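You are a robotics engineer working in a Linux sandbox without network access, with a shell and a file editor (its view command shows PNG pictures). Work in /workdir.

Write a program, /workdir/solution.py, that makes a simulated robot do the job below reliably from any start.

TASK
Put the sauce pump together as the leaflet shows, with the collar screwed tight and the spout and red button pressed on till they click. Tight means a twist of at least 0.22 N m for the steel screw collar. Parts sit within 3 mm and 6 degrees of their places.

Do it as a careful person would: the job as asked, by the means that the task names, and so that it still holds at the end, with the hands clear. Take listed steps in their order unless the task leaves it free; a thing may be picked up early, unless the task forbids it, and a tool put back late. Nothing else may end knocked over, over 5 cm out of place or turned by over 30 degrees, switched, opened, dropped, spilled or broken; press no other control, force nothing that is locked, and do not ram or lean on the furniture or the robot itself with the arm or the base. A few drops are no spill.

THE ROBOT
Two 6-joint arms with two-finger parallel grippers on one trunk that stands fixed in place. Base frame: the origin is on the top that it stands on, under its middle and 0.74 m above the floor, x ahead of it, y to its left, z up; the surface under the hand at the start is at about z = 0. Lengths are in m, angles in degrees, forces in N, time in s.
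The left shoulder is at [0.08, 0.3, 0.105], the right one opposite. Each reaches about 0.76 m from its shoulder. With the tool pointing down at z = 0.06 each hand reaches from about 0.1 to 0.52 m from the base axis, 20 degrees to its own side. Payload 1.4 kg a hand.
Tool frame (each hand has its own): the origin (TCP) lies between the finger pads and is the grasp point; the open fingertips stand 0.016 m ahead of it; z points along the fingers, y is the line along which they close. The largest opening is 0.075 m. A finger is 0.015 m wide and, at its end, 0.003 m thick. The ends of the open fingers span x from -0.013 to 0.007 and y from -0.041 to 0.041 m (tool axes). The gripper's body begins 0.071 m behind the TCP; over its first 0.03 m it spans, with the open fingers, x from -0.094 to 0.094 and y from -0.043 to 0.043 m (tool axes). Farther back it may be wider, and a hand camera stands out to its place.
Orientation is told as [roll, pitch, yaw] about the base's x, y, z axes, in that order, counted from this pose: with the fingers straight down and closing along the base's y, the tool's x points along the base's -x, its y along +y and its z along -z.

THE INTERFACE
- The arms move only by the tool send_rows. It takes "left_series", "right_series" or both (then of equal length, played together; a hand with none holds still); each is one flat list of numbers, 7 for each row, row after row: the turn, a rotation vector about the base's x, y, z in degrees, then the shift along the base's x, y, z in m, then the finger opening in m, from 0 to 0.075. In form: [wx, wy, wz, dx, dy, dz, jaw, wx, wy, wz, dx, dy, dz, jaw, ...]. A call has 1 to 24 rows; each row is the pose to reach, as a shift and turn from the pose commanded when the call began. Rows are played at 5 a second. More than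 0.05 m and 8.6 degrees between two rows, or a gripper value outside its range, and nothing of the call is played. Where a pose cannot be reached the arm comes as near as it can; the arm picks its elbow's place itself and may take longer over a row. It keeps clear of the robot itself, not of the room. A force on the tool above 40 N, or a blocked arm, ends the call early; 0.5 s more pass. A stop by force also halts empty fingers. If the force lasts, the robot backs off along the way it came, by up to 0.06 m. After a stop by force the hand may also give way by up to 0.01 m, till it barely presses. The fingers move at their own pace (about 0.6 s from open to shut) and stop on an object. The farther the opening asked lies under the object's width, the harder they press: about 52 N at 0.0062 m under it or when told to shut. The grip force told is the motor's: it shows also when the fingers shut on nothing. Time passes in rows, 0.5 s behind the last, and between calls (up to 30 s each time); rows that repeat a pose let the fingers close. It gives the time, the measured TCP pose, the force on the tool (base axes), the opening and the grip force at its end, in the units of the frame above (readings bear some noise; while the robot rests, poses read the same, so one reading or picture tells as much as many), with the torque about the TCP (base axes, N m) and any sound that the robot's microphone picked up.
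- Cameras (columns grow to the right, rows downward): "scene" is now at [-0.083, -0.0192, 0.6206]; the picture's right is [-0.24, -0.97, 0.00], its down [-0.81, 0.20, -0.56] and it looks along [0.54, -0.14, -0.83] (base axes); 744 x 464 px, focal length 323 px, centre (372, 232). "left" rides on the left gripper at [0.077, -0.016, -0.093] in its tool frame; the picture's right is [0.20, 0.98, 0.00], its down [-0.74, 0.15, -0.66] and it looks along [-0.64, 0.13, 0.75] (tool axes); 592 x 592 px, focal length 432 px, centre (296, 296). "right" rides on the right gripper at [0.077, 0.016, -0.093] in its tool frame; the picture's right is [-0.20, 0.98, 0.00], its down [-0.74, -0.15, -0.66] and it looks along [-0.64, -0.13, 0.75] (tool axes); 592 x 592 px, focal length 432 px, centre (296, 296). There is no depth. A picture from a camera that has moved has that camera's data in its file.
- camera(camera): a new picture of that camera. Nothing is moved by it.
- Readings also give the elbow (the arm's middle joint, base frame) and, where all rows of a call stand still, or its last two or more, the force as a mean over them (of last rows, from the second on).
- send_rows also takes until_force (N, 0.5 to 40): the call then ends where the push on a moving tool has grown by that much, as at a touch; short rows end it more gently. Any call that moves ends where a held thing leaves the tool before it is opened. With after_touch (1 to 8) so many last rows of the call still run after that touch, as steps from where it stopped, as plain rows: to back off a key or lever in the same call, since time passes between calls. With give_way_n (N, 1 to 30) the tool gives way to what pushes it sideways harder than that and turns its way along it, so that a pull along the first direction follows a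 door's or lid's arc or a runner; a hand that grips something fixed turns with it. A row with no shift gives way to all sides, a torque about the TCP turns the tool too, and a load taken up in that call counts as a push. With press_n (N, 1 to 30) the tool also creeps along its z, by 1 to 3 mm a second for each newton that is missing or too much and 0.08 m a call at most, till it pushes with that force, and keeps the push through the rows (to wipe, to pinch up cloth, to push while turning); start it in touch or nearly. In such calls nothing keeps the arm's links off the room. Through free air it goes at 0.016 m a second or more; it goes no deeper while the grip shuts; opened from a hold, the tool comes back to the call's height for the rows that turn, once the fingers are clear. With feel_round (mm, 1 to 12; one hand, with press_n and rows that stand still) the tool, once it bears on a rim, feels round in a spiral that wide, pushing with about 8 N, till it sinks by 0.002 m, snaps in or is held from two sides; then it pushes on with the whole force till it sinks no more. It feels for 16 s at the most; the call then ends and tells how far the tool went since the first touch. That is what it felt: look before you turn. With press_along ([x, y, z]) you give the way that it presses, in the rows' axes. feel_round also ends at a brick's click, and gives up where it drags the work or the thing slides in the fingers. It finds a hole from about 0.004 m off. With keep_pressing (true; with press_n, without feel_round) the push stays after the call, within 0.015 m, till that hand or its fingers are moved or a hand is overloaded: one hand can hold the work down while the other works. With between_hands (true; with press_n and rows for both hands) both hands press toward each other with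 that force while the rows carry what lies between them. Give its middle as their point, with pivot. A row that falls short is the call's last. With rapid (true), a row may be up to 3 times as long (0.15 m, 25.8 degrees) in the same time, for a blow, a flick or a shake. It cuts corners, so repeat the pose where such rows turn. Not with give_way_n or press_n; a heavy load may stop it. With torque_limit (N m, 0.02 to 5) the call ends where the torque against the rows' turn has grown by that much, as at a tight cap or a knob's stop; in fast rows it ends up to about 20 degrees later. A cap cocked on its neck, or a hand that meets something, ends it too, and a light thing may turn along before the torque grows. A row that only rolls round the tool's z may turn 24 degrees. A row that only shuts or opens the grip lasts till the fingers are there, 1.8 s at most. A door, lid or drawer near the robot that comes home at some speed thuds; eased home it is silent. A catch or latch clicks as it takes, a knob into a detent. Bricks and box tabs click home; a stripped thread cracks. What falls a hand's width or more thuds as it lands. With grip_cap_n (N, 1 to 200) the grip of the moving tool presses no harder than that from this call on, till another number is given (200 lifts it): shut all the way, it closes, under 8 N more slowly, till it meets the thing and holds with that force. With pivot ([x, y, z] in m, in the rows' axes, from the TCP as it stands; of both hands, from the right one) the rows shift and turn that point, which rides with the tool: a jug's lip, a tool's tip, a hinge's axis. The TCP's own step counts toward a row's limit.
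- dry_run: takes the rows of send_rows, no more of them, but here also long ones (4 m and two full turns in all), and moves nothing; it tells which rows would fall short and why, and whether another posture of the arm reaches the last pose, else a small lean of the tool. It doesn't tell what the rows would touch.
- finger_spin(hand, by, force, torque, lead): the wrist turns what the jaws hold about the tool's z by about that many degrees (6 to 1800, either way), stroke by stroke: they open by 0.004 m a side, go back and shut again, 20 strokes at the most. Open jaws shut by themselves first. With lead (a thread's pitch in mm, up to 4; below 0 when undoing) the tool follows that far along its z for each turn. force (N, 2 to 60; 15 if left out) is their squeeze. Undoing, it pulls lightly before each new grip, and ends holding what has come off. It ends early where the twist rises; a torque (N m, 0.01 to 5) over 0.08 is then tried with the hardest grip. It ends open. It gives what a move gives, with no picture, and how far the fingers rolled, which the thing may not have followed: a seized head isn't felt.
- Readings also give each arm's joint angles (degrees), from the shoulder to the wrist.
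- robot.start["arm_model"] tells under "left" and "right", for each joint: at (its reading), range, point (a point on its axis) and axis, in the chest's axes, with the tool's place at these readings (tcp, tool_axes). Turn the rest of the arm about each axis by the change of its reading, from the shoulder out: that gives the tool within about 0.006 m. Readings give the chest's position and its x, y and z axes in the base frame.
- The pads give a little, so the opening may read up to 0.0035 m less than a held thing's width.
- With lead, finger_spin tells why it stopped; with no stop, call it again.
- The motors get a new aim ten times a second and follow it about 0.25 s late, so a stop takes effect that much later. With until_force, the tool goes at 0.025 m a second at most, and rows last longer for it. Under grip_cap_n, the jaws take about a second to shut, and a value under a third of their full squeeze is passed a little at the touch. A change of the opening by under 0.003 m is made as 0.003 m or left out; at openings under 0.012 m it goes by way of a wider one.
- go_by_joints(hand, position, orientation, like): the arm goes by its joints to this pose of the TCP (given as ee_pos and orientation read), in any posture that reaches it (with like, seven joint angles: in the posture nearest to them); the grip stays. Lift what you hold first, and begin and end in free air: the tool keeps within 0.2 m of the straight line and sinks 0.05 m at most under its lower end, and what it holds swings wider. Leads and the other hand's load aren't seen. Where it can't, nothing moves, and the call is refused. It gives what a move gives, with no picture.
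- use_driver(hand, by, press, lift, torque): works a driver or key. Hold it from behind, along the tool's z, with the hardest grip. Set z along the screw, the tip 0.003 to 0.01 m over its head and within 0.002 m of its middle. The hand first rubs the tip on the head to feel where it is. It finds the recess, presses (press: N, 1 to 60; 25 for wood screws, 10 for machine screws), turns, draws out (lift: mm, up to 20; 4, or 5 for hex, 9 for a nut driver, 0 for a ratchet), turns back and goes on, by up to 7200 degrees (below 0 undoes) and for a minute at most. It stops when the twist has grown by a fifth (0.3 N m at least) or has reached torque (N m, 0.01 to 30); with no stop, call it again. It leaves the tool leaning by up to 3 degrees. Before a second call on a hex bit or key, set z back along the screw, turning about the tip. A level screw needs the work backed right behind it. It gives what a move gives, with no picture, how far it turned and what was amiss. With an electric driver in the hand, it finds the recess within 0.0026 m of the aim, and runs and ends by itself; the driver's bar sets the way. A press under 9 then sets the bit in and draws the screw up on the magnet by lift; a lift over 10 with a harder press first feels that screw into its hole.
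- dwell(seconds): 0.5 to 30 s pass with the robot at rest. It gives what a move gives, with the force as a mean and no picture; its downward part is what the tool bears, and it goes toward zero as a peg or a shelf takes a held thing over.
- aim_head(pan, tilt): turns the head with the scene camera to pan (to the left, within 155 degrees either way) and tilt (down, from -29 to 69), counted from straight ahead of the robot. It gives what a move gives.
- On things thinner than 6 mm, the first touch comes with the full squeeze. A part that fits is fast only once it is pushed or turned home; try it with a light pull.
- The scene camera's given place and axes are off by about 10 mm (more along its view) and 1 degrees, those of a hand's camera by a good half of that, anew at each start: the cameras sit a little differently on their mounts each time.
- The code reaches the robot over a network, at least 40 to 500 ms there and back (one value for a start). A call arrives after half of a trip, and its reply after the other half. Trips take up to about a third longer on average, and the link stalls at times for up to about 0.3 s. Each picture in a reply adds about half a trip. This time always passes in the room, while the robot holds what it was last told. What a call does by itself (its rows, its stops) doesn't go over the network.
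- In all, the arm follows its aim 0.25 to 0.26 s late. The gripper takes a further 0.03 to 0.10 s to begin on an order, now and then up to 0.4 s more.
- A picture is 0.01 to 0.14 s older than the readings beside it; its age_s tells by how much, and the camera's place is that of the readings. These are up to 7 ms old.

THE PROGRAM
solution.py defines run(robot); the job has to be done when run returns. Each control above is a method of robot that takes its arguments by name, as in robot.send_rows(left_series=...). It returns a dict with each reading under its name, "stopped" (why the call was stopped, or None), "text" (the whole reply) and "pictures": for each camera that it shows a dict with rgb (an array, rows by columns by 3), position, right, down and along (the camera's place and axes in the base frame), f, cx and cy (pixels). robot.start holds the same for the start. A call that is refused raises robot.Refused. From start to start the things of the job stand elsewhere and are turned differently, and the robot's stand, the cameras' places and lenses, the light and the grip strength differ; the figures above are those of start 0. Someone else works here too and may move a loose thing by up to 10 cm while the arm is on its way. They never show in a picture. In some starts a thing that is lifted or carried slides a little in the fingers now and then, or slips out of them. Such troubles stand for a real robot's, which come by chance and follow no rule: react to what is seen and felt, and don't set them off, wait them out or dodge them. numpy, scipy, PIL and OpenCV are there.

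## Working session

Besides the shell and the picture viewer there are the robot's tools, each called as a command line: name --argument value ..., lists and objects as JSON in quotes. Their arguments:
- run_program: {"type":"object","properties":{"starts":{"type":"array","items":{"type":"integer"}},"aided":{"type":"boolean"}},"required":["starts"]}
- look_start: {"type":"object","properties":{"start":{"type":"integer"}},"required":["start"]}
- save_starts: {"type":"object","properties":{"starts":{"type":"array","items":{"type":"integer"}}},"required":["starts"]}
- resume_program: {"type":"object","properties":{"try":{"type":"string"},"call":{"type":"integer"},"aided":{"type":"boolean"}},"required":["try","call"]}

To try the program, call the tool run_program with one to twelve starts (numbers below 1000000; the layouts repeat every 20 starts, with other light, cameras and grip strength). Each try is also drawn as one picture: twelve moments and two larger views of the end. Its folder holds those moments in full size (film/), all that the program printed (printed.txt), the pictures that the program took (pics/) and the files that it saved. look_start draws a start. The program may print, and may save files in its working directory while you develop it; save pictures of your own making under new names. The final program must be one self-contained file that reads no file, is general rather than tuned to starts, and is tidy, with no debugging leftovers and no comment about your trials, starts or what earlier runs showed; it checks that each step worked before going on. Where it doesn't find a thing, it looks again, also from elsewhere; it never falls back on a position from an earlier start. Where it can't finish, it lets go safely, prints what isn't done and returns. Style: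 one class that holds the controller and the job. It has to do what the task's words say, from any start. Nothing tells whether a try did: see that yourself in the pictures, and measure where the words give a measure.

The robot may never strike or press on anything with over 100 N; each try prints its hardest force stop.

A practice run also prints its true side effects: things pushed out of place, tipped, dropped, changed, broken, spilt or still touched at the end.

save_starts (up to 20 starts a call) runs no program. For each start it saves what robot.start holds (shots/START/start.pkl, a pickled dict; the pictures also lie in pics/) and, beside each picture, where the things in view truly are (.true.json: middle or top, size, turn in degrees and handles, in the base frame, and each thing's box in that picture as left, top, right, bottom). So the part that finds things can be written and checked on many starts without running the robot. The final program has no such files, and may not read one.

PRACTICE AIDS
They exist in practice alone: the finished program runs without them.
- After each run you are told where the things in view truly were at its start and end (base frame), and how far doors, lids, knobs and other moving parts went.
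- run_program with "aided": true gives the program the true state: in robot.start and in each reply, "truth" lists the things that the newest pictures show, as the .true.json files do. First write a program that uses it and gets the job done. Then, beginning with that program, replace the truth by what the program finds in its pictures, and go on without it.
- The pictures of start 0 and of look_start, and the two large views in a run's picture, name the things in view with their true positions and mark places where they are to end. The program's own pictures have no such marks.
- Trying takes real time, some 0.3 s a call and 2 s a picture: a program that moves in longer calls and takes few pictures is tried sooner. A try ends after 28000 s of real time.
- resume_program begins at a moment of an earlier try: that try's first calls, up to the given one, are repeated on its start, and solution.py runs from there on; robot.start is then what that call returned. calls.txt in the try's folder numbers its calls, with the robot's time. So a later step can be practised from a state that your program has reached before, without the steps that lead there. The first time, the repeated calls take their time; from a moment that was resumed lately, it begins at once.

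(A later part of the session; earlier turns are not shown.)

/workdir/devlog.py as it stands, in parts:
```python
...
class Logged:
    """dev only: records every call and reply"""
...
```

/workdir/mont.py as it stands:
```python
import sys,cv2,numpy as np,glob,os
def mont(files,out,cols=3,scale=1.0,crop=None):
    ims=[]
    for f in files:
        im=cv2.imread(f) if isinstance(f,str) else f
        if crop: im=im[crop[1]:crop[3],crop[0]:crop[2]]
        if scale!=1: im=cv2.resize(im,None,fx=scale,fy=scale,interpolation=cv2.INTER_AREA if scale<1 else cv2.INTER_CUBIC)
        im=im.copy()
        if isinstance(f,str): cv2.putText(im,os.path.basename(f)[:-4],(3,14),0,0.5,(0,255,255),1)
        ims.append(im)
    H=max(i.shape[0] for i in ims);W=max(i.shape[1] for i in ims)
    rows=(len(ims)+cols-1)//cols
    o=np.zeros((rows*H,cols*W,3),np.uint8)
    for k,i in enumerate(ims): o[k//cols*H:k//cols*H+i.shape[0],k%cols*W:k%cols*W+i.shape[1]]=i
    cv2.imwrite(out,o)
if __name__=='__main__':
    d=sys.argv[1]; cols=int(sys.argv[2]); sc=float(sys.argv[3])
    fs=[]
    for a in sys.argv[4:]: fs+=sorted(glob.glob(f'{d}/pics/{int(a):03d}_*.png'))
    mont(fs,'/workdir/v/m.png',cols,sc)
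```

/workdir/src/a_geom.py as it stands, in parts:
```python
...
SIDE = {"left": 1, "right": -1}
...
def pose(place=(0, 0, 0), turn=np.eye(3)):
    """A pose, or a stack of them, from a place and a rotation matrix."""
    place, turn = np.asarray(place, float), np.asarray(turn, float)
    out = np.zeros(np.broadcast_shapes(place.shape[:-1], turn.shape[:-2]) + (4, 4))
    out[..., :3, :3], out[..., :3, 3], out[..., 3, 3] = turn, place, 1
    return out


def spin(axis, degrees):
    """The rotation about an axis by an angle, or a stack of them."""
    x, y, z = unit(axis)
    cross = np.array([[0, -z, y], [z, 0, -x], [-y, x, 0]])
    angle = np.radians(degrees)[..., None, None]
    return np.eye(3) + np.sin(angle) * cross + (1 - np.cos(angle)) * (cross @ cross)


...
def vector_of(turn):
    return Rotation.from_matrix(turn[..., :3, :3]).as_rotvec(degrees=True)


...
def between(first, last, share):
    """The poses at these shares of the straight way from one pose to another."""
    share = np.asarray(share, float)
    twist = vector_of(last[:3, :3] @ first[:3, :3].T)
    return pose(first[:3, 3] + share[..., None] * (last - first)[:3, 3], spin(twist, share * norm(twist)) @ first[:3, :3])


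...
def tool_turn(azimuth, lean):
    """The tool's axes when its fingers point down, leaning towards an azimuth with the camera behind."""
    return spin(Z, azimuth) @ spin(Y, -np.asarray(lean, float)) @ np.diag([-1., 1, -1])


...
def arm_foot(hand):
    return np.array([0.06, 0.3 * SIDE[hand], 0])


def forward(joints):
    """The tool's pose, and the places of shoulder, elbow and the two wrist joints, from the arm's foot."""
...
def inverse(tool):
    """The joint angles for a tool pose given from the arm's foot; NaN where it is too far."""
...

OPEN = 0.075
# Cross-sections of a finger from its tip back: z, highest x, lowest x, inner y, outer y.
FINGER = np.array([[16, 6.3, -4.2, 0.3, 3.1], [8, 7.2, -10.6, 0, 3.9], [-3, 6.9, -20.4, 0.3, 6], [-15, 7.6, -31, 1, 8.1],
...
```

```bash
cd /workdir && cat > src/c_motion.py <<'E'


# ------------------------------------------------------------------------------------------ the robot

def stance(hand, swing, reach, height, lean, roll=0):
    """A tool pose told from the arm's foot; swing and roll count towards the other arm."""
    swing, roll = -SIDE[hand] * swing, -SIDE[hand] * roll
    return pose(arm_foot(hand) + spin(Z, swing) @ (reach * X) + height * Z, tool_turn(swing, lean) @ spin(Z, roll))


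PARKED = (0, 0.26, 0.35, 53)
SURVEY = ((25, 0.22, 0.24, 27, 0), (65, 0.24, 0.23, 27, 40), (45, 0.31, 0.22, 23, -40))


class PumpBuilder:
    """Holds what is known of the arms and the things, and does the job."""

    def __init__(self, robot):
        self.robot, self.reading = robot, robot.start
        self.opening = dict.fromkeys(SIDE, OPEN)
        self.first_joints = {hand: self.joints(hand) for hand in SIDE}
        self.trim = {hand: np.zeros(9) for hand in SIDE}  # six joint offsets and a shift of the arm
        self.told_mount = {hand: inv(self.read_tool(hand)) @ told_pose(robot.start["pictures"][hand]) for hand in SIDE}
        self.mount = {"scene": np.eye(4), **self.told_mount}
        self.things = {}  # name: pose
        self.held = {}  # hand: name and pose in the tool frame
        self.heard = ""

    # ---- readings and true poses

    def act(self, control, **arguments):
        self.reading = getattr(self.robot, control)(**arguments)
        self.heard += self.reading["text"]
        return self.reading["stopped"]

    def read_tool(self, hand):
        turn = Rotation.from_euler("xyz", self.reading[hand + "_orientation"], degrees=True).as_matrix()
        return pose(self.reading[hand + "_ee_pos"], turn @ tool_turn(0, 0))

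    def joints(self, hand):
        return inverse(pose(-arm_foot(hand)) @ self.read_tool(hand))

    def foot(self, hand, trim):
        """Where the arm stands, given that its joint offsets leave the start place of the tool as read."""
        first = self.first_joints[hand]
        return arm_foot(hand) + trim[6:] + (forward(first)[0] - forward(first + trim[:6])[0])[:3, 3]

    def arm(self, hand, joints, step=0):
        """The true tool pose and the true places of the joints at these joint readings."""
        trim = self.trim[hand] + step
        foot, (tool, places) = self.foot(hand, trim), forward(joints + trim[:6])
        return pose(foot) @ tool, places + foot

    def tool(self, hand):
        return self.arm(hand, self.joints(hand))[0]

    def solve(self, hand, tool):
        """The joint readings at which the tool truly has this pose."""
        return inverse(pose(-self.foot(hand, self.trim[hand])) @ tool) - self.trim[hand][:6]

    # ---- moves

    def play(self, hand, joints, **options):
        """Go through these joint readings, one for each row. Tells why the robot stopped early, if it did."""
        for first in range(0, len(joints), 24):
            now, aims = self.read_tool(hand), pose(arm_foot(hand)) @ forward(joints[first:first + 24])[0]
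            if np.isnan(aims).any():
                raise RuntimeError(f"the {hand} hand can't reach that far")
            rows = np.c_[vector_of(aims[:, :3, :3] @ now[:3, :3].T), aims[:, :3, 3] - now[:3, 3],
                         np.full(len(aims), self.opening[hand])]
            if self.act("send_rows", **{hand + "_series": rows.ravel().tolist()}, **options):
                break
        return self.reading["stopped"]

    def glide(self, hand, goal, step=0.025, rest=1, **options):
        """Move the tool in a straight line."""
        here = self.tool(hand)
        count = 1 + int(max(norm((goal - here)[:3, 3]) / step, norm(vector_of(goal @ inv(here))) / 6))
        shares = np.minimum(np.arange(1, count + rest + 1) / count, 1)
        return self.play(hand, self.solve(hand, between(here, goal, shares)), **options)

    def swing(self, hand, stops):
        """Move the arm by its joints through these readings."""
        way = joint_way([self.joints(hand), *stops], 0.035)
        return self.play(hand, np.vstack([way[1:], way[-1:]]))

    def camera(self, name):
        return self.robot.camera(camera=name)["pictures"][name]
E
cat > src/b_vision.py <<'E'


def told_pose(picture):
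    axes = np.array([picture["right"], picture["down"], picture["along"]]).T
    return pose(picture["position"], Rotation.from_matrix(axes).as_matrix())
E
python3 - <<'E'
s=open('/workdir/src/a_geom.py').read()
s=s.replace('''OPEN = 0.075
''','''def joint_way(stops, step):
    """Joint angles along straight legs between the stops, so close that the tool goes a step at the most."""
    way = [np.array(stops[:1])]
    for first, last in zip(stops, stops[1:]):
        tools = forward(np.linspace(first, last, 11))[0]
        shift = norm(np.diff(tools[:, :3, 3], axis=0), axis=1).max()
        turn = norm(vector_of(tools[1:] @ inv(tools[:-1])), axis=1).max()
        way.append(np.linspace(first, last, 2 + int(10 * max(shift, turn / 200) / step))[1:])
    return np.vstack(way)


OPEN = 0.075
''')
open('/workdir/src/a_geom.py','w').write(s)
E
cat > build.py <<'E'
import sys,glob
src=''.join(open(f).read() for f in sorted(glob.glob('/workdir/src/[a-z]_*.py')))
open('/workdir/core.py','w').write(src)
if len(sys.argv)>1:
    src+='\n\nimport sys; sys.path.insert(0,"/workdir")\n'+open('/workdir/dev.py').read()+'\n'+(open(sys.argv[2]).read() if len(sys.argv)>2 else '')
open('/workdir/solution.py','w').write(src)
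E
cat > dev.py <<'E'
from devlog import Logged
E
mkdir -p exp && cat > exp/survey.py <<'E'
def run(robot):
    b=PumpBuilder(Logged(robot))
    for hand in SIDE:
        t=b.tool(hand)
        b.play(hand,b.solve(hand,np.array([pose(t[:3,3]+Z*h,tool_turn(0,l)) for h,l in ((.02,1),(.04,4),(.06,10),(.08,16),(.11,22))])))
        b.swing(hand,[b.solve(hand,stance(hand,*PARKED))])
    b.act('aim_head',pan=0,tilt=55)
    b.camera('scene')
    for hand in SIDE:
        b.camera(hand)
        for s in SURVEY:
            r=b.swing(hand,[b.solve(hand,stance(hand,*s))])
            if r: print(hand,s,r)
            b.camera(hand)
        b.swing(hand,[b.solve(hand,stance(hand,*PARKED))])
    b.camera('scene')
E
python3 build.py dev exp/survey.py && python3 -c "
from core import *
for s in SURVEY+(PARKED,): print(inverse(pose(-arm_foot('left'))@stance('left',*s)).round(0))"
```

```text
[-25. -20.   5.  78.  -0.   0.]
[-57. -19.   8.  74.  -4. -33.]
[-51.  -2.  -4.  73.   2.  35.]
[  0. -23. -10.  69.   0.   0.]
```

run_program --starts '[6]' --aided true

```text
start 6: the program ran to its end; ended at 29 s after 23 calls; force stops 0; side effects: none; picture: runs/004_start6/film.png
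truly, at the start (base frame, m): steel pump jar middle [0.381, -0.237, 0.068], turned -178.0 degrees; black pump lid middle [0.335, 0.155, 0.029], turned -90.0 degrees; white pump barrel middle [0.395, 0.325, 0.065], turned -24.0 degrees; steel valve ball middle [0.215, 0.14, 0.03], turned -90.0 degrees; steel spring middle [0.32, 0.367, 0.04], turned -167.0 degrees; blue piston middle [0.389, -0.009, 0.052], turned -79.0 degrees; steel screw collar middle [0.148, -0.045, 0.021], turned 92.0 degrees; black pump spout middle [0.281, -0.368, 0.029], turned 5.0 degrees; red push button middle [0.215, 0.193, 0.02], turned 179.0 degrees; ball rest middle [0.215, 0.14, 0.018], turned -90.0 degrees; sauce pump leaflet middle [0.56, -0.01, 0.133], turned -90.0 degrees; green prep board middle [0.29, -0.01, 0.006], turned -90.0 degrees
truly, at the end (base frame, m): steel pump jar middle [0.381, -0.237, 0.068], turned -178.0 degrees; black pump lid middle [0.335, 0.155, 0.029], turned -90.0 degrees; white pump barrel middle [0.395, 0.325, 0.065], turned -24.0 degrees; steel valve ball middle [0.215, 0.14, 0.03], turned -90.0 degrees; steel spring middle [0.32, 0.367, 0.04], turned -167.0 degrees; blue piston middle [0.389, -0.009, 0.052], turned -79.0 degrees; steel screw collar middle [0.148, -0.045, 0.021], turned 92.0 degrees; black pump spout middle [0.281, -0.368, 0.029], turned 5.0 degrees; red push button middle [0.215, 0.193, 0.02], turned 179.0 degrees; ball rest middle [0.215, 0.14, 0.018], turned -90.0 degrees; green prep board middle [0.29, -0.01, 0.006], turned -90.0 degrees; sauce pump leaflet middle [0.56, -0.01, 0.133], turned -90.0 degrees
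```

```bash
cd /workdir && python3 -c "
from mont import *
fs=sorted(glob.glob('runs/004_start6/pics/*.png'))[3:-1]
mont(fs,'v/m.png',3,0.75)"
```

```text
(no output)
```

View /workdir/v/m.png

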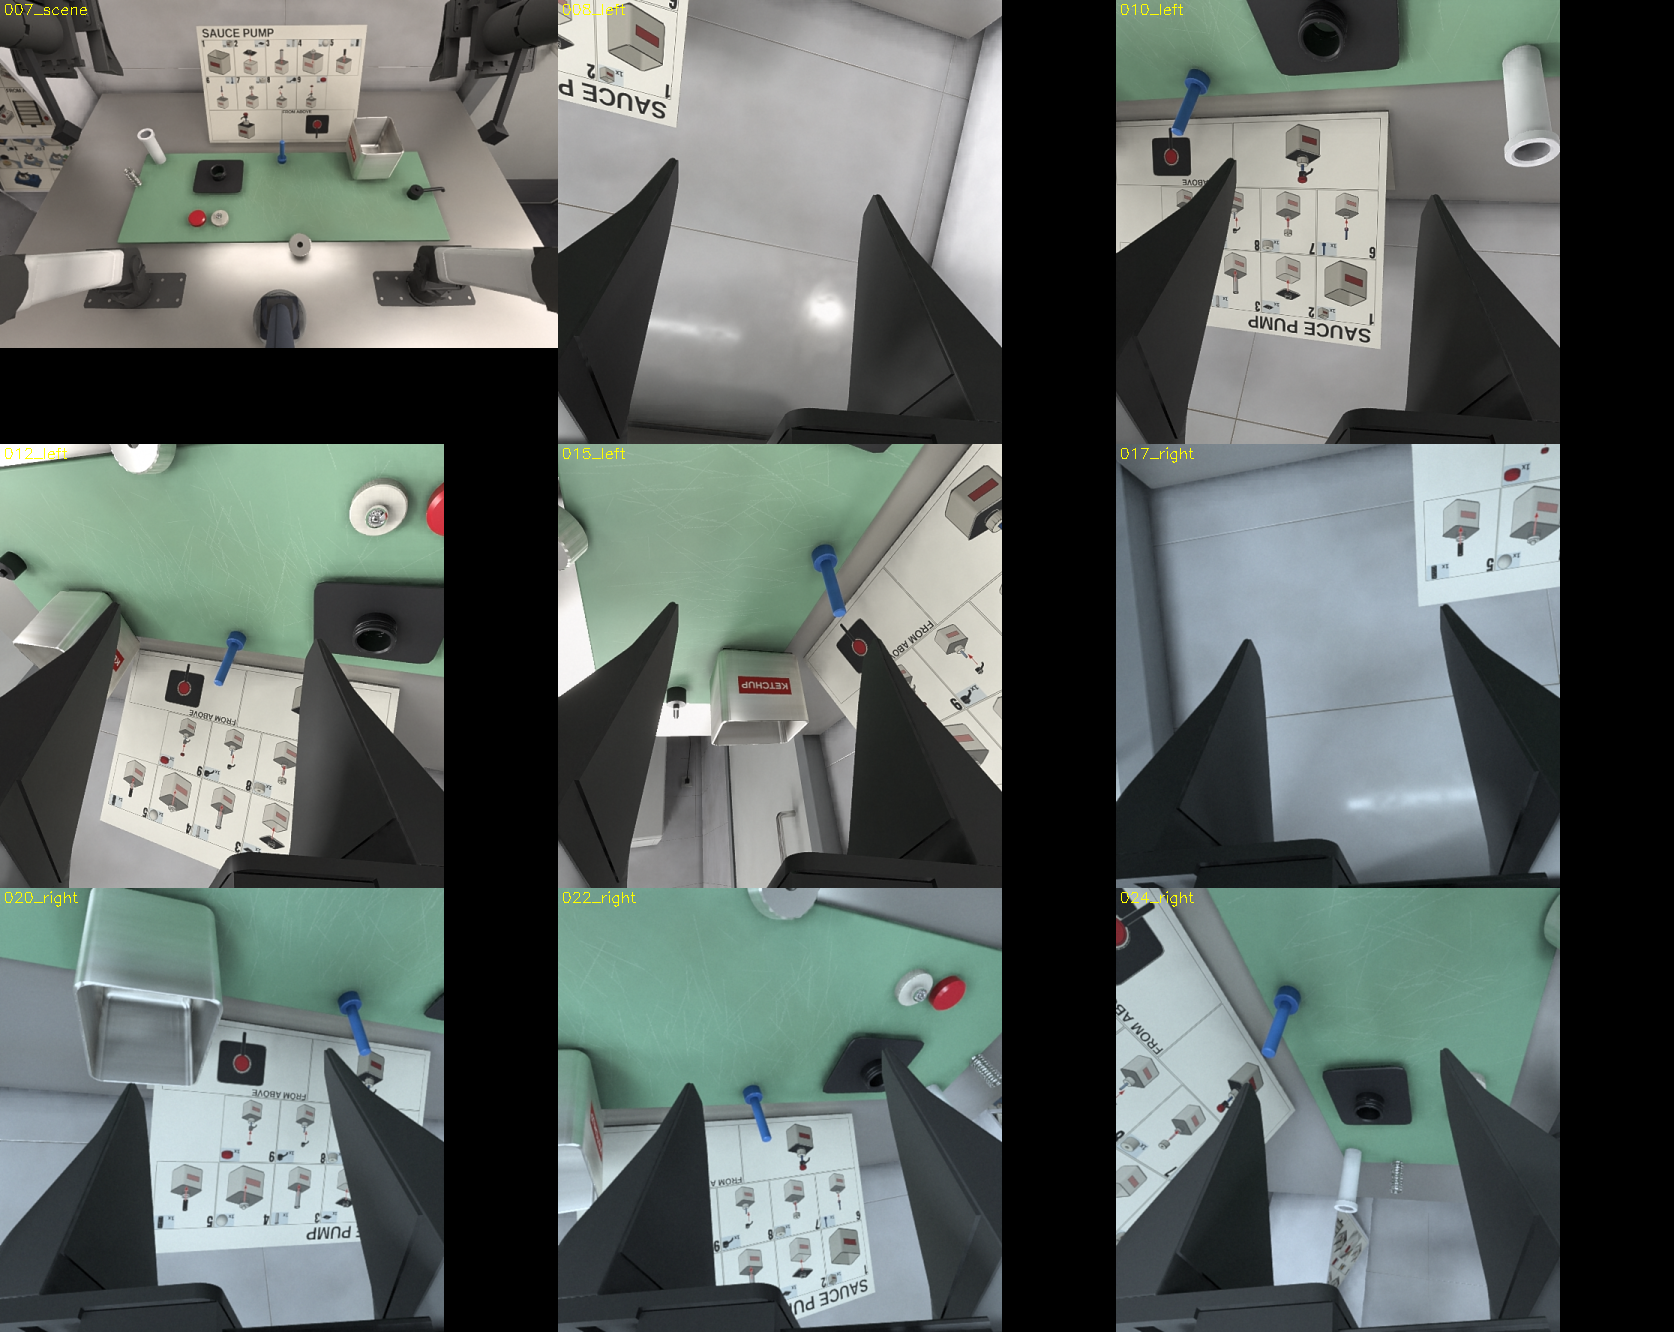

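run_program --starts '[20,21,22,23,24,25,27,28,29,30]' --aided true

```text
start 20: the program ran to its end; ended at 37 s after 23 calls; force stops 0; side effects: none; picture: runs/005_start20/film.png
truly, at the start (base frame, m): steel pump jar middle [0.308, -0.114, 0.068], turned -90.0 degrees; black pump lid middle [0.354, 0.025, 0.029], turned 87.0 degrees; white pump barrel middle [0.454, 0.253, 0.065], turned -28.0 degrees; steel valve ball middle [0.262, 0.036, 0.03], turned -90.0 degrees; steel spring middle [0.496, 0.176, 0.011], turned -80.0 degrees; blue piston middle [0.483, -0.309, 0.04], turned -179.0 degrees; steel screw collar middle [0.315, -0.211, 0.025], turned 91.0 degrees; red push button middle [0.201, -0.178, 0.016], turned 123.0 degrees; green prep board middle [0.338, -0.114, 0.006], turned -90.0 degrees; sauce pump leaflet middle [0.618, -0.1, 0.133], turned -92.0 degrees; ball rest middle [0.262, 0.036, 0.018], turned -90.0 degrees
truly, at the end (base frame, m): steel pump jar middle [0.308, -0.114, 0.068], turned -90.0 degrees; black pump lid middle [0.354, 0.025, 0.029], turned 87.0 degrees; white pump barrel middle [0.454, 0.253, 0.065], turned -28.0 degrees; steel valve ball middle [0.262, 0.036, 0.03], turned -90.0 degrees; steel spring middle [0.496, 0.176, 0.011], turned -80.0 degrees; blue piston middle [0.483, -0.309, 0.04], turned -179.0 degrees; steel screw collar middle [0.315, -0.211, 0.025], turned 91.0 degrees; black pump spout middle [0.309, -0.469, 0.029], turned -68.0 degrees; red push button middle [0.201, -0.178, 0.016], turned 123.0 degrees; green prep board middle [0.338, -0.114, 0.006], turned -90.0 degrees; ball rest middle [0.262, 0.036, 0.018], turned -90.0 degrees; sauce pump leaflet middle [0.618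, -0.1, 0.133], turned -92.0 degrees

start 21: the program ran to its end; ended at 33 s after 23 calls; force stops 0; side effects: none; picture: runs/005_start21/film.png
truly, at the start (base frame, m): steel pump jar middle [0.141, -0.074, 0.066], turned 9.0 degrees; black pump lid middle [0.35, 0.06, 0.029], turned -72.0 degrees; white pump barrel middle [0.301, 0.225, 0.065], turned -32.0 degrees; steel valve ball middle [0.212, 0.032, 0.03], turned -90.0 degrees; steel spring middle [0.213, 0.099, 0.04], turned -5.0 degrees; blue piston middle [0.394, -0.072, 0.052], turned -177.0 degrees; steel screw collar middle [0.163, -0.252, 0.025], turned -90.0 degrees; black pump spout middle [0.187, -0.37, 0.029], turned 128.0 degrees; red push button middle [0.411, -0.353, 0.02], turned -112.0 degrees; green prep board middle [0.288, -0.118, 0.006], turned -90.0 degrees; sauce pump leaflet middle [0.566, -0.081, 0.133], turned -88.0 degrees; ball rest middle [0.212, 0.032, 0.018], turned -90.0 degrees
truly, at the end (base frame, m): steel pump jar middle [0.141, -0.074, 0.066], turned 9.0 degrees; black pump lid middle [0.35, 0.06, 0.029], turned -72.0 degrees; white pump barrel middle [0.301, 0.225, 0.065], turned -32.0 degrees; steel valve ball middle [0.212, 0.032, 0.03], turned -90.0 degrees; steel spring middle [0.213, 0.099, 0.04], turned -5.0 degrees; blue piston middle [0.394, -0.072, 0.052], turned -177.0 degrees; steel screw collar middle [0.163, -0.252, 0.025], turned -90.0 degrees; black pump spout middle [0.187, -0.37, 0.029], turned 128.0 degrees; red push button middle [0.411, -0.353, 0.02], turned -112.0 degrees; green prep board middle [0.288, -0.118, 0.006], turned -90.0 degrees; sauce pump leaflet middle [0.566, -0.081, 0.133], turned -88.0 degrees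; ball rest middle [0.212, 0.032, 0.018], turned -90.0 degrees

start 22: the program ran to its end; ended at 30 s after 23 calls; force stops 0; side effects: none; picture: runs/005_start22/film.png
truly, at the start (base frame, m): steel pump jar middle [0.284, 0.116, 0.068], turned -153.0 degrees; black pump lid middle [0.415, 0.298, 0.029], turned 88.0 degrees; white pump barrel middle [0.323, 0.252, 0.065], turned -106.0 degrees; steel valve ball middle [0.267, 0.256, 0.03], turned -90.0 degrees; steel spring middle [0.426, 0.459, 0.04], turned 127.0 degrees; blue piston middle [0.427, 0.097, 0.052], turned -20.0 degrees; steel screw collar middle [0.371, -0.197, 0.025], turned 61.0 degrees; black pump spout middle [0.286, -0.16, 0.029], turned 165.0 degrees; red push button middle [0.467, -0.18, 0.02], turned -108.0 degrees; ball rest middle [0.267, 0.256, 0.018], turned -90.0 degrees; green prep board middle [0.342, 0.106, 0.006], turned -90.0 degrees; sauce pump leaflet middle [0.608, 0.101, 0.133], turned -94.0 degrees
truly, at the end (base frame, m): steel pump jar middle [0.284, 0.116, 0.068], turned -153.0 degrees; black pump lid middle [0.415, 0.298, 0.029], turned 88.0 degrees; white pump barrel middle [0.323, 0.252, 0.065], turned -106.0 degrees; steel valve ball middle [0.267, 0.256, 0.03], turned -90.0 degrees; steel spring middle [0.426, 0.459, 0.04], turned 127.0 degrees; blue piston middle [0.427, 0.097, 0.052], turned -20.0 degrees; steel screw collar middle [0.371, -0.197, 0.025], turned 61.0 degrees; black pump spout middle [0.286, -0.16, 0.029], turned 165.0 degrees; red push button middle [0.467, -0.18, 0.02], turned -108.0 degrees; ball rest middle [0.267, 0.256, 0.018], turned -90.0 degrees; green prep board middle [0.342, 0.106, 0.006],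 turned -90.0 degrees; sauce pump leaflet middle [0.608, 0.101, 0.133], turned -94.0 degrees

start 23: the program ran to its end; ended at 34 s after 23 calls; force stops 0; side effects: none; picture: runs/005_start23/film.png
truly, at the start (base frame, m): steel pump jar middle [0.138, -0.02, 0.066], turned -33.0 degrees; black pump lid middle [0.363, 0.108, 0.029], turned -109.0 degrees; white pump barrel middle [0.209, 0.194, 0.065], turned 92.0 degrees; steel valve ball middle [0.212, 0.1, 0.03], turned -90.0 degrees; steel spring middle [0.409, 0.244, 0.04], turned -105.0 degrees; blue piston middle [0.336, -0.117, 0.052], turned -175.0 degrees; steel screw collar middle [0.373, -0.292, 0.025], turned -151.0 degrees; black pump spout middle [0.189, -0.309, 0.029], turned 106.0 degrees; red push button middle [0.218, -0.151, 0.02], turned -112.0 degrees; sauce pump leaflet middle [0.565, -0.121, 0.133], turned -88.0 degrees; ball rest middle [0.212, 0.1, 0.018], turned -90.0 degrees; green prep board middle [0.287, -0.049, 0.006], turned -90.0 degrees
truly, at the end (base frame, m): steel pump jar middle [0.138, -0.02, 0.066], turned -33.0 degrees; black pump lid middle [0.363, 0.108, 0.029], turned -109.0 degrees; white pump barrel middle [0.209, 0.194, 0.065], turned 92.0 degrees; steel valve ball middle [0.212, 0.1, 0.03], turned -90.0 degrees; steel spring middle [0.409, 0.244, 0.04], turned -105.0 degrees; blue piston middle [0.336, -0.117, 0.052], turned -175.0 degrees; steel screw collar middle [0.373, -0.292, 0.025], turned -151.0 degrees; black pump spout middle [0.189, -0.309, 0.029], turned 106.0 degrees; red push button middle [0.218, -0.151, 0.02], turned -112.0 degrees; sauce pump leaflet middle [0.565, -0.121, 0.133], turned -88.0 degrees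; ball rest middle [0.212, 0.1, 0.018], turned -90.0 degrees; green prep board middle [0.287, -0.049, 0.006], turned -90.0 degrees

start 24: the program ran to its end; ended at 31 s after 23 calls; force stops 0; side effects: none; picture: runs/005_start24/film.png
truly, at the start (base frame, m): steel pump jar middle [0.257, -0.053, 0.068], turned 20.0 degrees; black pump lid middle [0.436, 0.195, 0.029], turned 179.0 degrees; white pump barrel middle [0.156, 0.151, 0.017], turned -80.0 degrees; steel valve ball middle [0.265, 0.14, 0.03], turned -90.0 degrees; steel spring middle [0.342, 0.216, 0.04], turned -125.0 degrees; blue piston middle [0.34, 0.107, 0.052], turned -114.0 degrees; steel screw collar middle [0.453, -0.27, 0.025], turned 143.0 degrees; black pump spout middle [0.263, -0.268, 0.029], turned 83.0 degrees; red push button middle [0.224, -0.21, 0.02], turned 86.0 degrees; ball rest middle [0.265, 0.14, 0.018], turned -90.0 degrees; green prep board middle [0.34, -0.01, 0.006], turned -90.0 degrees; sauce pump leaflet middle [0.616, -0.003, 0.133], turned -89.0 degrees
truly, at the end (base frame, m): steel pump jar middle [0.257, -0.053, 0.068], turned 20.0 degrees; black pump lid middle [0.436, 0.195, 0.029], turned 179.0 degrees; white pump barrel middle [0.156, 0.151, 0.017], turned -80.0 degrees; steel valve ball middle [0.265, 0.14, 0.03], turned -90.0 degrees; steel spring middle [0.342, 0.216, 0.04], turned -125.0 degrees; blue piston middle [0.34, 0.107, 0.052], turned -114.0 degrees; steel screw collar middle [0.453, -0.27, 0.025], turned 143.0 degrees; black pump spout middle [0.263, -0.268, 0.029], turned 83.0 degrees; red push button middle [0.224, -0.21, 0.02], turned 86.0 degrees; ball rest middle [0.265, 0.14, 0.018], turned -90.0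 degrees

start 25: the program ran to its end; ended at 33 s after 23 calls; force stops 0; side effects: none; picture: runs/005_start25/film.png
truly, at the start (base frame, m): steel pump jar middle [0.221, 0.039, 0.068], turned -96.0 degrees; black pump lid middle [0.406, 0.172, 0.029], turned -164.0 degrees; white pump barrel middle [0.366, 0.373, 0.065], turned -64.0 degrees; steel valve ball middle [0.259, 0.154, 0.03], turned -88.0 degrees; steel spring middle [0.426, 0.357, 0.04], turned 96.0 degrees; blue piston middle [0.51, -0.152, 0.034], turned 26.0 degrees; steel screw collar middle [0.366, -0.238, 0.025], turned 167.0 degrees; black pump spout middle [0.236, -0.255, 0.029], turned 116.0 degrees; red push button middle [0.227, -0.113, 0.02], turned 99.0 degrees; ball rest middle [0.259, 0.154, 0.018], turned -88.0 degrees; green prep board middle [0.338, 0.006, 0.006], turned -88.0 degrees; sauce pump leaflet middle [0.611, -0.045, 0.133], turned -90.0 degrees
truly, at the end (base frame, m): steel pump jar middle [0.221, 0.039, 0.068], turned -96.0 degrees; black pump lid middle [0.406, 0.172, 0.029], turned -164.0 degrees; white pump barrel middle [0.366, 0.373, 0.065], turned -64.0 degrees; steel valve ball middle [0.259, 0.154, 0.03], turned -88.0 degrees; steel spring middle [0.426, 0.357, 0.04], turned 96.0 degrees; blue piston middle [0.51, -0.152, 0.034], turned 26.0 degrees; steel screw collar middle [0.366, -0.238, 0.025], turned 167.0 degrees; black pump spout middle [0.236, -0.255, 0.029], turned 116.0 degrees; red push button middle [0.227, -0.113, 0.02], turned 99.0 degrees; ball rest middle [0.259, 0.154, 0.018], turned -88.0 degrees

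start 27: the program ran to its end; ended at 35 s after 23 calls; force stops 0; side effects: none; picture: runs/005_start27/film.png
truly, at the start (base frame, m): steel pump jar middle [0.179, -0.092, 0.068], turned -175.0 degrees; black pump lid middle [0.358, 0.046, 0.029], turned -84.0 degrees; white pump barrel middle [0.328, 0.166, 0.065], turned -55.0 degrees; steel valve ball middle [0.215, 0.04, 0.03], turned -90.0 degrees; steel spring middle [0.458, 0.155, 0.011], turned -90.0 degrees; blue piston middle [0.46, -0.069, 0.031], turned -128.0 degrees; red push button middle [0.152, -0.214, 0.016], turned 140.0 degrees; green prep board middle [0.29, -0.11, 0.006], turned -90.0 degrees; sauce pump leaflet middle [0.567, -0.1, 0.133], turned -93.0 degrees; ball rest middle [0.215, 0.04, 0.018], turned -90.0 degrees
truly, at the end (base frame, m): steel pump jar middle [0.179, -0.092, 0.068], turned -175.0 degrees; black pump lid middle [0.358, 0.046, 0.029], turned -84.0 degrees; white pump barrel middle [0.328, 0.166, 0.065], turned -55.0 degrees; steel valve ball middle [0.215, 0.04, 0.03], turned -90.0 degrees; steel spring middle [0.458, 0.155, 0.011], turned -90.0 degrees; blue piston middle [0.46, -0.069, 0.031], turned -128.0 degrees; steel screw collar middle [0.303, -0.437, 0.025], turned 20.0 degrees; black pump spout middle [0.144, -0.35, 0.017], turned 172.0 degrees; red push button middle [0.152, -0.214, 0.016], turned 140.0 degrees; green prep board middle [0.29, -0.11, 0.006], turned -90.0 degrees; sauce pump leaflet middle [0.567, -0.1, 0.133], turned -93.0 degrees; ball rest middle [0.215, 0.04, 0.018], turned -90.0 degrees

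start 28: the program ran to its end; ended at 31 s after 23 calls; force stops 0; side effects: none; picture: runs/005_start28/film.png
truly, at the start (base frame, m): steel pump jar middle [0.144, -0.034, 0.066], turned 46.0 degrees; black pump lid middle [0.335, 0.105, 0.029], turned -90.0 degrees; white pump barrel middle [0.178, 0.179, 0.065], turned -28.0 degrees; steel valve ball middle [0.215, 0.09, 0.03], turned -90.0 degrees; steel spring middle [0.281, 0.316, 0.04], turned -54.0 degrees; blue piston middle [0.328, -0.214, 0.052], turned -95.0 degrees; steel screw collar middle [0.398, -0.324, 0.025], turned 144.0 degrees; black pump spout middle [0.292, -0.39, 0.029], turned 56.0 degrees; red push button middle [0.278, -0.023, 0.02], turned 29.0 degrees; green prep board middle [0.29, -0.06, 0.006], turned -90.0 degrees; ball rest middle [0.215, 0.09, 0.018], turned -90.0 degrees; sauce pump leaflet middle [0.546, 0.023, 0.133], turned -86.0 degrees
truly, at the end (base frame, m): steel pump jar middle [0.144, -0.034, 0.066], turned 46.0 degrees; black pump lid middle [0.335, 0.105, 0.029], turned -90.0 degrees; white pump barrel middle [0.178, 0.179, 0.065], turned -28.0 degrees; steel valve ball middle [0.215, 0.09, 0.03], turned -90.0 degrees; steel spring middle [0.281, 0.316, 0.04], turned -54.0 degrees; blue piston middle [0.328, -0.214, 0.052], turned -95.0 degrees; steel screw collar middle [0.398, -0.324, 0.025], turned 144.0 degrees; black pump spout middle [0.292, -0.39, 0.029], turned 56.0 degrees; red push button middle [0.278, -0.023, 0.02], turned 29.0 degrees; ball rest middle [0.215, 0.09, 0.018], turned -90.0 degrees; green prep board middle [0.29, -0.06, 0.006], turned -90.0 degrees; sauce pump leaflet middle [0.546, 0.023, 0.133],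 turned -86.0 degrees

start 29: the program ran to its end; ended at 36 s after 23 calls; force stops 0; side effects: none; picture: runs/005_start29/film.png
truly, at the start (base frame, m): steel pump jar middle [0.279, -0.129, 0.068], turned -155.0 degrees; black pump lid middle [0.401, 0.158, 0.029], turned 158.0 degrees; white pump barrel middle [0.452, 0.285, 0.065], turned 146.0 degrees; steel valve ball middle [0.265, 0.14, 0.03], turned -90.0 degrees; steel spring middle [0.177, 0.192, 0.011], turned 87.0 degrees; blue piston middle [0.465, 0.058, 0.052], turned -103.0 degrees; steel screw collar middle [0.196, 0.008, 0.021], turned 141.0 degrees; black pump spout middle [0.231, -0.341, 0.029], turned -11.0 degrees; red push button middle [0.345, -0.282, 0.02], turned 166.0 degrees; ball rest middle [0.265, 0.14, 0.018], turned -90.0 degrees; green prep board middle [0.34, -0.01, 0.006], turned -90.0 degrees; sauce pump leaflet middle [0.604, -0.022, 0.133], turned -92.0 degrees
truly, at the end (base frame, m): steel pump jar middle [0.279, -0.129, 0.068], turned -155.0 degrees; black pump lid middle [0.401, 0.158, 0.029], turned 158.0 degrees; white pump barrel middle [0.452, 0.285, 0.065], turned 146.0 degrees; steel valve ball middle [0.265, 0.14, 0.03], turned -90.0 degrees; steel spring middle [0.177, 0.192, 0.011], turned 87.0 degrees; blue piston middle [0.465, 0.058, 0.052], turned -103.0 degrees; steel screw collar middle [0.196, 0.008, 0.021], turned 141.0 degrees; black pump spout middle [0.231, -0.341, 0.029], turned -11.0 degrees; red push button middle [0.345, -0.282, 0.02], turned 166.0 degrees; ball rest middle [0.265, 0.14, 0.018], turned -90.0 degrees

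start 30: the program ran to its end; ended at 32 s after 23 calls; force stops 0; side effects: none; picture: runs/005_start30/film.png
truly, at the start (base frame, m): steel pump jar middle [0.31, -0.01, 0.068], turned -90.0 degrees; black pump lid middle [0.424, 0.192, 0.029], turned -107.0 degrees; white pump barrel middle [0.448, 0.306, 0.065], turned 61.0 degrees; steel valve ball middle [0.265, 0.14, 0.03], turned -90.0 degrees; steel spring middle [0.214, 0.07, 0.04], turned 158.0 degrees; blue piston middle [0.455, 0.041, 0.052], turned 158.0 degrees; steel screw collar middle [0.375, -0.233, 0.025], turned 19.0 degrees; black pump spout middle [0.319, -0.377, 0.029], turned -26.0 degrees; red push button middle [0.224, -0.137, 0.02], turned -34.0 degrees; ball rest middle [0.265, 0.14, 0.018], turned -90.0 degrees; green prep board middle [0.34, -0.01, 0.006], turned -90.0 degrees; sauce pump leaflet middle [0.61, -0.01, 0.133], turned -90.0 degrees
truly, at the end (base frame, m): steel pump jar middle [0.31, -0.01, 0.068], turned -90.0 degrees; black pump lid middle [0.424, 0.192, 0.029], turned -107.0 degrees; white pump barrel middle [0.448, 0.306, 0.065], turned 61.0 degrees; steel valve ball middle [0.265, 0.14, 0.03], turned -90.0 degrees; steel spring middle [0.214, 0.07, 0.04], turned 158.0 degrees; blue piston middle [0.455, 0.041, 0.052], turned 158.0 degrees; steel screw collar middle [0.375, -0.233, 0.025], turned 19.0 degrees; black pump spout middle [0.319, -0.377, 0.029], turned -26.0 degrees; red push button middle [0.224, -0.137, 0.02], turned -34.0 degrees; ball rest middle [0.265, 0.14, 0.018], turned -90.0 degrees; green prep board middle [0.34, -0.01, 0.006], turned -90.0 degrees
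```

run_program --starts '[31,32,33,34,35,36,37,38,39]' --aided true

```text
start 31: the program ran to its end; ended at 34 s after 23 calls; force stops 0; side effects: none; picture: runs/006_start31/film.png
truly, at the start (base frame, m): steel pump jar middle [0.215, -0.038, 0.068], turned 101.0 degrees; black pump lid middle [0.39, -0.072, 0.029], turned 95.0 degrees; white pump barrel middle [0.349, 0.162, 0.065], turned 38.0 degrees; steel valve ball middle [0.261, 0.07, 0.03], turned -90.0 degrees; steel spring middle [0.401, 0.259, 0.04], turned -178.0 degrees; blue piston middle [0.449, -0.232, 0.052], turned 69.0 degrees; steel screw collar middle [0.464, -0.353, 0.025], turned 59.0 degrees; black pump spout middle [0.325, -0.419, 0.029], turned 71.0 degrees; red push button middle [0.222, -0.304, 0.02], turned -112.0 degrees; green prep board middle [0.336, -0.08, 0.006], turned -90.0 degrees; ball rest middle [0.261, 0.07, 0.018], turned -90.0 degrees; sauce pump leaflet middle [0.609, -0.065, 0.133], turned -88.0 degrees
truly, at the end (base frame, m): steel pump jar middle [0.215, -0.038, 0.068], turned 101.0 degrees; black pump lid middle [0.39, -0.072, 0.029], turned 95.0 degrees; white pump barrel middle [0.349, 0.162, 0.065], turned 38.0 degrees; steel valve ball middle [0.261, 0.07, 0.03], turned -90.0 degrees; steel spring middle [0.401, 0.259, 0.04], turned -178.0 degrees; blue piston middle [0.449, -0.232, 0.052], turned 69.0 degrees; steel screw collar middle [0.464, -0.353, 0.025], turned 59.0 degrees; black pump spout middle [0.325, -0.419, 0.029], turned 71.0 degrees; red push button middle [0.222, -0.304, 0.02], turned -112.0 degrees; green prep board middle [0.336, -0.08, 0.006], turned -90.0 degrees; ball rest middle [0.261, 0.07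, 0.018], turned -90.0 degrees; sauce pump leaflet middle [0.609, -0.065, 0.133], turned -88.0 degrees

start 32: the program ran to its end; ended at 30 s after 23 calls; force stops 0; side effects: none; picture: runs/006_start32/film.png
truly, at the start (base frame, m): steel pump jar middle [0.219, -0.047, 0.068], turned -162.0 degrees; black pump lid middle [0.393, 0.083, 0.029], turned -87.0 degrees; white pump barrel middle [0.343, 0.293, 0.065], turned -53.0 degrees; steel valve ball middle [0.213, 0.076, 0.03], turned -88.0 degrees; steel spring middle [0.258, 0.157, 0.04], turned -154.0 degrees; blue piston middle [0.395, -0.014, 0.052], turned -44.0 degrees; steel screw collar middle [0.322, -0.369, 0.025], turned 108.0 degrees; red push button middle [0.422, -0.328, 0.02], turned -53.0 degrees; green prep board middle [0.293, -0.071, 0.006], turned -88.0 degrees; sauce pump leaflet middle [0.56, -0.06, 0.133], turned -90.0 degrees; ball rest middle [0.213, 0.076, 0.018], turned -88.0 degrees
truly, at the end (base frame, m): steel pump jar middle [0.219, -0.047, 0.068], turned -162.0 degrees; black pump lid middle [0.393, 0.083, 0.029], turned -87.0 degrees; white pump barrel middle [0.343, 0.293, 0.065], turned -53.0 degrees; steel valve ball middle [0.213, 0.076, 0.03], turned -88.0 degrees; steel spring middle [0.258, 0.157, 0.04], turned -154.0 degrees; blue piston middle [0.395, -0.014, 0.052], turned -44.0 degrees; steel screw collar middle [0.322, -0.369, 0.025], turned 108.0 degrees; black pump spout middle [0.178, -0.421, 0.029], turned -83.0 degrees; red push button middle [0.422, -0.328, 0.02], turned -53.0 degrees; ball rest middle [0.213, 0.076, 0.018], turned -88.0 degrees; green prep board middle [0.293, -0.071, 0.006], turned -88.0 degrees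; sauce pump leaflet middle [0.56, -0.06, 0.133], turned -90.0 degrees

start 33: the program ran to its end; ended at 31 s after 23 calls; force stops 0; side effects: none; picture: runs/006_start33/film.png
truly, at the start (base frame, m): steel pump jar middle [0.211, 0.011, 0.068], turned 109.0 degrees; black pump lid middle [0.396, -0.132, 0.029], turned -164.0 degrees; white pump barrel middle [0.491, 0.274, 0.048], turned 168.0 degrees; steel valve ball middle [0.251, 0.123, 0.03], turned -87.0 degrees; steel spring middle [0.351, 0.321, 0.04], turned 126.0 degrees; blue piston middle [0.376, 0.047, 0.052], turned -37.0 degrees; steel screw collar middle [0.447, -0.299, 0.025], turned -25.0 degrees; black pump spout middle [0.313, -0.284, 0.029], turned -167.0 degrees; red push button middle [0.244, -0.144, 0.02], turned 30.0 degrees; ball rest middle [0.251, 0.123, 0.018], turned -87.0 degrees; sauce pump leaflet middle [0.601, 0.081, 0.133], turned -88.0 degrees; green prep board middle [0.332, -0.023, 0.006], turned -87.0 degrees
truly, at the end (base frame, m): steel pump jar middle [0.211, 0.011, 0.068], turned 109.0 degrees; black pump lid middle [0.396, -0.132, 0.029], turned -164.0 degrees; white pump barrel middle [0.491, 0.274, 0.048], turned 168.0 degrees; steel valve ball middle [0.251, 0.123, 0.03], turned -87.0 degrees; steel spring middle [0.351, 0.321, 0.04], turned 126.0 degrees; blue piston middle [0.376, 0.047, 0.052], turned -37.0 degrees; steel screw collar middle [0.447, -0.299, 0.025], turned -25.0 degrees; black pump spout middle [0.313, -0.284, 0.029], turned -167.0 degrees; red push button middle [0.244, -0.144, 0.02], turned 30.0 degrees; ball rest middle [0.251, 0.123, 0.018], turned -87.0 degrees; sauce pump leaflet middle [0.601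, 0.081, 0.133], turned -88.0 degrees; green prep board middle [0.332, -0.023, 0.006], turned -87.0 degrees

start 34: the program ran to its end; ended at 31 s after 23 calls; force stops 0; side effects: none; picture: runs/006_start34/film.png
truly, at the start (base frame, m): steel pump jar middle [0.223, -0.048, 0.068], turned -89.0 degrees; black pump lid middle [0.345, 0.122, 0.029], turned -89.0 degrees; white pump barrel middle [0.287, 0.227, 0.065], turned -168.0 degrees; steel valve ball middle [0.225, 0.104, 0.03], turned -89.0 degrees; steel spring middle [0.22, 0.164, 0.04], turned 73.0 degrees; blue piston middle [0.329, -0.241, 0.052], turned -111.0 degrees; steel screw collar middle [0.381, -0.312, 0.025], turned -135.0 degrees; black pump spout middle [0.185, -0.338, 0.029], turned -130.0 degrees; red push button middle [0.191, -0.152, 0.02], turned -68.0 degrees; ball rest middle [0.225, 0.104, 0.018], turned -89.0 degrees; green prep board middle [0.304, -0.045, 0.006], turned -89.0 degrees; sauce pump leaflet middle [0.559, 0.024, 0.133], turned -89.0 degrees
truly, at the end (base frame, m): steel pump jar middle [0.223, -0.048, 0.068], turned -89.0 degrees; black pump lid middle [0.345, 0.122, 0.029], turned -89.0 degrees; white pump barrel middle [0.287, 0.227, 0.065], turned -168.0 degrees; steel valve ball middle [0.225, 0.104, 0.03], turned -89.0 degrees; steel spring middle [0.22, 0.164, 0.04], turned 73.0 degrees; blue piston middle [0.329, -0.241, 0.052], turned -111.0 degrees; steel screw collar middle [0.381, -0.312, 0.025], turned -135.0 degrees; black pump spout middle [0.185, -0.338, 0.029], turned -130.0 degrees; red push button middle [0.191, -0.152, 0.02], turned -68.0 degrees; ball rest middle [0.225, 0.104, 0.018], turned -89.0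 degrees; green prep board middle [0.304, -0.045, 0.006], turned -89.0 degrees

start 35: the program ran to its end; ended at 31 s after 23 calls; force stops 0; side effects: none; picture: runs/006_start35/film.png
truly, at the start (base frame, m): steel pump jar middle [0.249, -0.023, 0.068], turned -16.0 degrees; black pump lid middle [0.358, 0.223, 0.029], turned 179.0 degrees; white pump barrel middle [0.347, 0.392, 0.065], turned -145.0 degrees; steel valve ball middle [0.255, 0.194, 0.03], turned -87.0 degrees; steel spring middle [0.444, 0.396, 0.04], turned 49.0 degrees; blue piston middle [0.404, 0.1, 0.052], turned -31.0 degrees; steel screw collar middle [0.286, -0.149, 0.025], turned -40.0 degrees; black pump spout middle [0.31, -0.241, 0.029], turned -62.0 degrees; red push button middle [0.206, -0.132, 0.016], turned 88.0 degrees; ball rest middle [0.255, 0.194, 0.018], turned -87.0 degrees; green prep board middle [0.336, 0.047, 0.006], turned -87.0 degrees; sauce pump leaflet middle [0.6, 0.036, 0.133], turned -90.0 degrees
truly, at the end (base frame, m): steel pump jar middle [0.249, -0.023, 0.068], turned -16.0 degrees; black pump lid middle [0.358, 0.223, 0.029], turned 179.0 degrees; white pump barrel middle [0.347, 0.392, 0.065], turned -145.0 degrees; steel valve ball middle [0.255, 0.194, 0.03], turned -87.0 degrees; steel spring middle [0.444, 0.396, 0.04], turned 49.0 degrees; blue piston middle [0.404, 0.1, 0.052], turned -31.0 degrees; steel screw collar middle [0.286, -0.149, 0.025], turned -40.0 degrees; black pump spout middle [0.31, -0.241, 0.029], turned -62.0 degrees; red push button middle [0.206, -0.132, 0.016], turned 88.0 degrees; ball rest middle [0.255, 0.194, 0.018], turned -87.0 degrees; green prep board middle [0.336, 0.047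, 0.006], turned -87.0 degrees

start 36: the program ran to its end; ended at 33 s after 23 calls; force stops 0; side effects: none; picture: runs/006_start36/film.png
truly, at the start (base frame, m): steel pump jar middle [0.322, -0.08, 0.068], turned -52.0 degrees; black pump lid middle [0.396, 0.087, 0.029], turned 158.0 degrees; white pump barrel middle [0.401, 0.294, 0.065], turned -69.0 degrees; steel valve ball middle [0.265, 0.09, 0.03], turned -90.0 degrees; steel spring middle [0.215, 0.134, 0.04], turned 18.0 degrees; blue piston middle [0.44, -0.181, 0.052], turned -54.0 degrees; steel screw collar middle [0.37, -0.391, 0.025], turned 122.0 degrees; black pump spout middle [0.173, -0.338, 0.02], turned -115.0 degrees; red push button middle [0.203, -0.161, 0.016], turned 31.0 degrees; ball rest middle [0.265, 0.09, 0.018], turned -90.0 degrees; green prep board middle [0.34, -0.06, 0.006], turned -90.0 degrees; sauce pump leaflet middle [0.611, 0.07, 0.133], turned -84.0 degrees
truly, at the end (base frame, m): steel pump jar middle [0.322, -0.08, 0.068], turned -52.0 degrees; black pump lid middle [0.396, 0.087, 0.029], turned 158.0 degrees; white pump barrel middle [0.401, 0.294, 0.065], turned -69.0 degrees; steel valve ball middle [0.265, 0.09, 0.03], turned -90.0 degrees; steel spring middle [0.215, 0.134, 0.04], turned 18.0 degrees; blue piston middle [0.44, -0.181, 0.052], turned -54.0 degrees; steel screw collar middle [0.37, -0.391, 0.025], turned 122.0 degrees; black pump spout middle [0.173, -0.338, 0.02], turned -115.0 degrees; red push button middle [0.203, -0.161, 0.016], turned 31.0 degrees; ball rest middle [0.265, 0.09, 0.018], turned -90.0 degrees; green prep board middle [0.34, -0.06, 0.006], turned -90.0 degrees; sauce pump leaflet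 middle [0.611, 0.07, 0.133], turned -84.0 degrees

start 37: the program ran to its end; ended at 31 s after 23 calls; force stops 0; side effects: none; picture: runs/006_start37/film.png
truly, at the start (base frame, m): steel pump jar middle [0.178, -0.012, 0.068], turned -90.0 degrees; black pump lid middle [0.332, 0.13, 0.029], turned -11.0 degrees; white pump barrel middle [0.479, 0.31, 0.017], turned -80.0 degrees; steel valve ball middle [0.215, 0.14, 0.03], turned -90.0 degrees; steel spring middle [0.29, 0.364, 0.04], turned -157.0 degrees; blue piston middle [0.348, -0.049, 0.052], turned -122.0 degrees; steel screw collar middle [0.375, -0.294, 0.025], turned 70.0 degrees; black pump spout middle [0.212, -0.272, 0.029], turned 100.0 degrees; red push button middle [0.153, 0.163, 0.016], turned 72.0 degrees; ball rest middle [0.215, 0.14, 0.018], turned -90.0 degrees; sauce pump leaflet middle [0.551, 0.01, 0.133], turned -88.0 degrees; green prep board middle [0.29, -0.01, 0.006], turned -90.0 degrees
truly, at the end (base frame, m): steel pump jar middle [0.178, -0.012, 0.068], turned -90.0 degrees; black pump lid middle [0.332, 0.13, 0.029], turned -11.0 degrees; white pump barrel middle [0.479, 0.31, 0.017], turned -80.0 degrees; steel valve ball middle [0.215, 0.14, 0.03], turned -90.0 degrees; steel spring middle [0.29, 0.364, 0.04], turned -157.0 degrees; blue piston middle [0.348, -0.049, 0.052], turned -122.0 degrees; steel screw collar middle [0.375, -0.294, 0.025], turned 70.0 degrees; black pump spout middle [0.212, -0.272, 0.029], turned 100.0 degrees; red push button middle [0.153, 0.163, 0.016], turned 72.0 degrees; ball rest middle [0.215, 0.14, 0.018], turned -90.0 degrees

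start 38: the program ran to its end; ended at 31 s after 23 calls; force stops 0; side effects: none; picture: runs/006_start38/film.png
truly, at the start (base frame, m): steel pump jar middle [0.324, -0.021, 0.068], turned -100.0 degrees; black pump lid middle [0.431, 0.159, 0.029], turned -100.0 degrees; white pump barrel middle [0.309, 0.207, 0.065], turned -93.0 degrees; steel valve ball middle [0.265, 0.14, 0.03], turned -90.0 degrees; steel spring middle [0.506, 0.257, 0.011], turned -90.0 degrees; blue piston middle [0.34, -0.137, 0.052], turned -138.0 degrees; steel screw collar middle [0.396, -0.291, 0.025], turned -167.0 degrees; black pump spout middle [0.334, -0.251, 0.029], turned 174.0 degrees; red push button middle [0.233, -0.136, 0.02], turned 88.0 degrees; ball rest middle [0.265, 0.14, 0.018], turned -90.0 degrees; green prep board middle [0.34, -0.01, 0.006], turned -90.0 degrees; sauce pump leaflet middle [0.617, 0.016, 0.133], turned -91.0 degrees
truly, at the end (base frame, m): steel pump jar middle [0.324, -0.021, 0.068], turned -100.0 degrees; black pump lid middle [0.431, 0.159, 0.029], turned -100.0 degrees; white pump barrel middle [0.309, 0.207, 0.065], turned -93.0 degrees; steel valve ball middle [0.265, 0.14, 0.03], turned -90.0 degrees; steel spring middle [0.506, 0.257, 0.011], turned -90.0 degrees; blue piston middle [0.34, -0.137, 0.052], turned -138.0 degrees; steel screw collar middle [0.396, -0.291, 0.025], turned -167.0 degrees; black pump spout middle [0.334, -0.251, 0.029], turned 174.0 degrees; red push button middle [0.233, -0.136, 0.02], turned 88.0 degrees; ball rest middle [0.265, 0.14, 0.018], turned -90.0 degrees; green prep board middle [0.34, -0.01, 0.006], turned -90.0 degrees

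start 39: the program ran to its end; ended at 29 s after 23 calls; force stops 0; side effects: none; picture: runs/006_start39/film.png
truly, at the start (base frame, m): steel pump jar middle [0.212, -0.07, 0.068], turned 30.0 degrees; black pump lid middle [0.419, 0.095, 0.029], turned -143.0 degrees; white pump barrel middle [0.153, 0.065, 0.017], turned -111.0 degrees; steel valve ball middle [0.265, 0.04, 0.03], turned -90.0 degrees; steel spring middle [0.369, 0.304, 0.011], turned -180.0 degrees; blue piston middle [0.425, -0.151, 0.052], turned 175.0 degrees; steel screw collar middle [0.43, -0.403, 0.025], turned -173.0 degrees; black pump spout middle [0.238, -0.388, 0.029], turned 92.0 degrees; red push button middle [0.363, -0.443, 0.02], turned 77.0 degrees; green prep board middle [0.34, -0.11, 0.006], turned -90.0 degrees; sauce pump leaflet middle [0.61, -0.11, 0.133], turned -90.0 degrees; ball rest middle [0.265, 0.04, 0.018], turned -90.0 degrees
truly, at the end (base frame, m): steel pump jar middle [0.212, -0.07, 0.068], turned 30.0 degrees; black pump lid middle [0.419, 0.095, 0.029], turned -143.0 degrees; white pump barrel middle [0.153, 0.065, 0.017], turned -111.0 degrees; steel valve ball middle [0.265, 0.04, 0.03], turned -90.0 degrees; steel spring middle [0.369, 0.304, 0.011], turned -180.0 degrees; blue piston middle [0.425, -0.151, 0.052], turned 175.0 degrees; steel screw collar middle [0.43, -0.403, 0.025], turned -173.0 degrees; black pump spout middle [0.238, -0.388, 0.029], turned 92.0 degrees; red push button middle [0.363, -0.443, 0.02], turned 77.0 degrees; green prep board middle [0.34, -0.11, 0.006], turned -90.0 degrees; ball rest middle [0.265, 0.04, 0.018], turned -90.0 degrees; sauce pump leaflet middle [0.61, -0.11, 0.133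], turned -90.0 degrees
```

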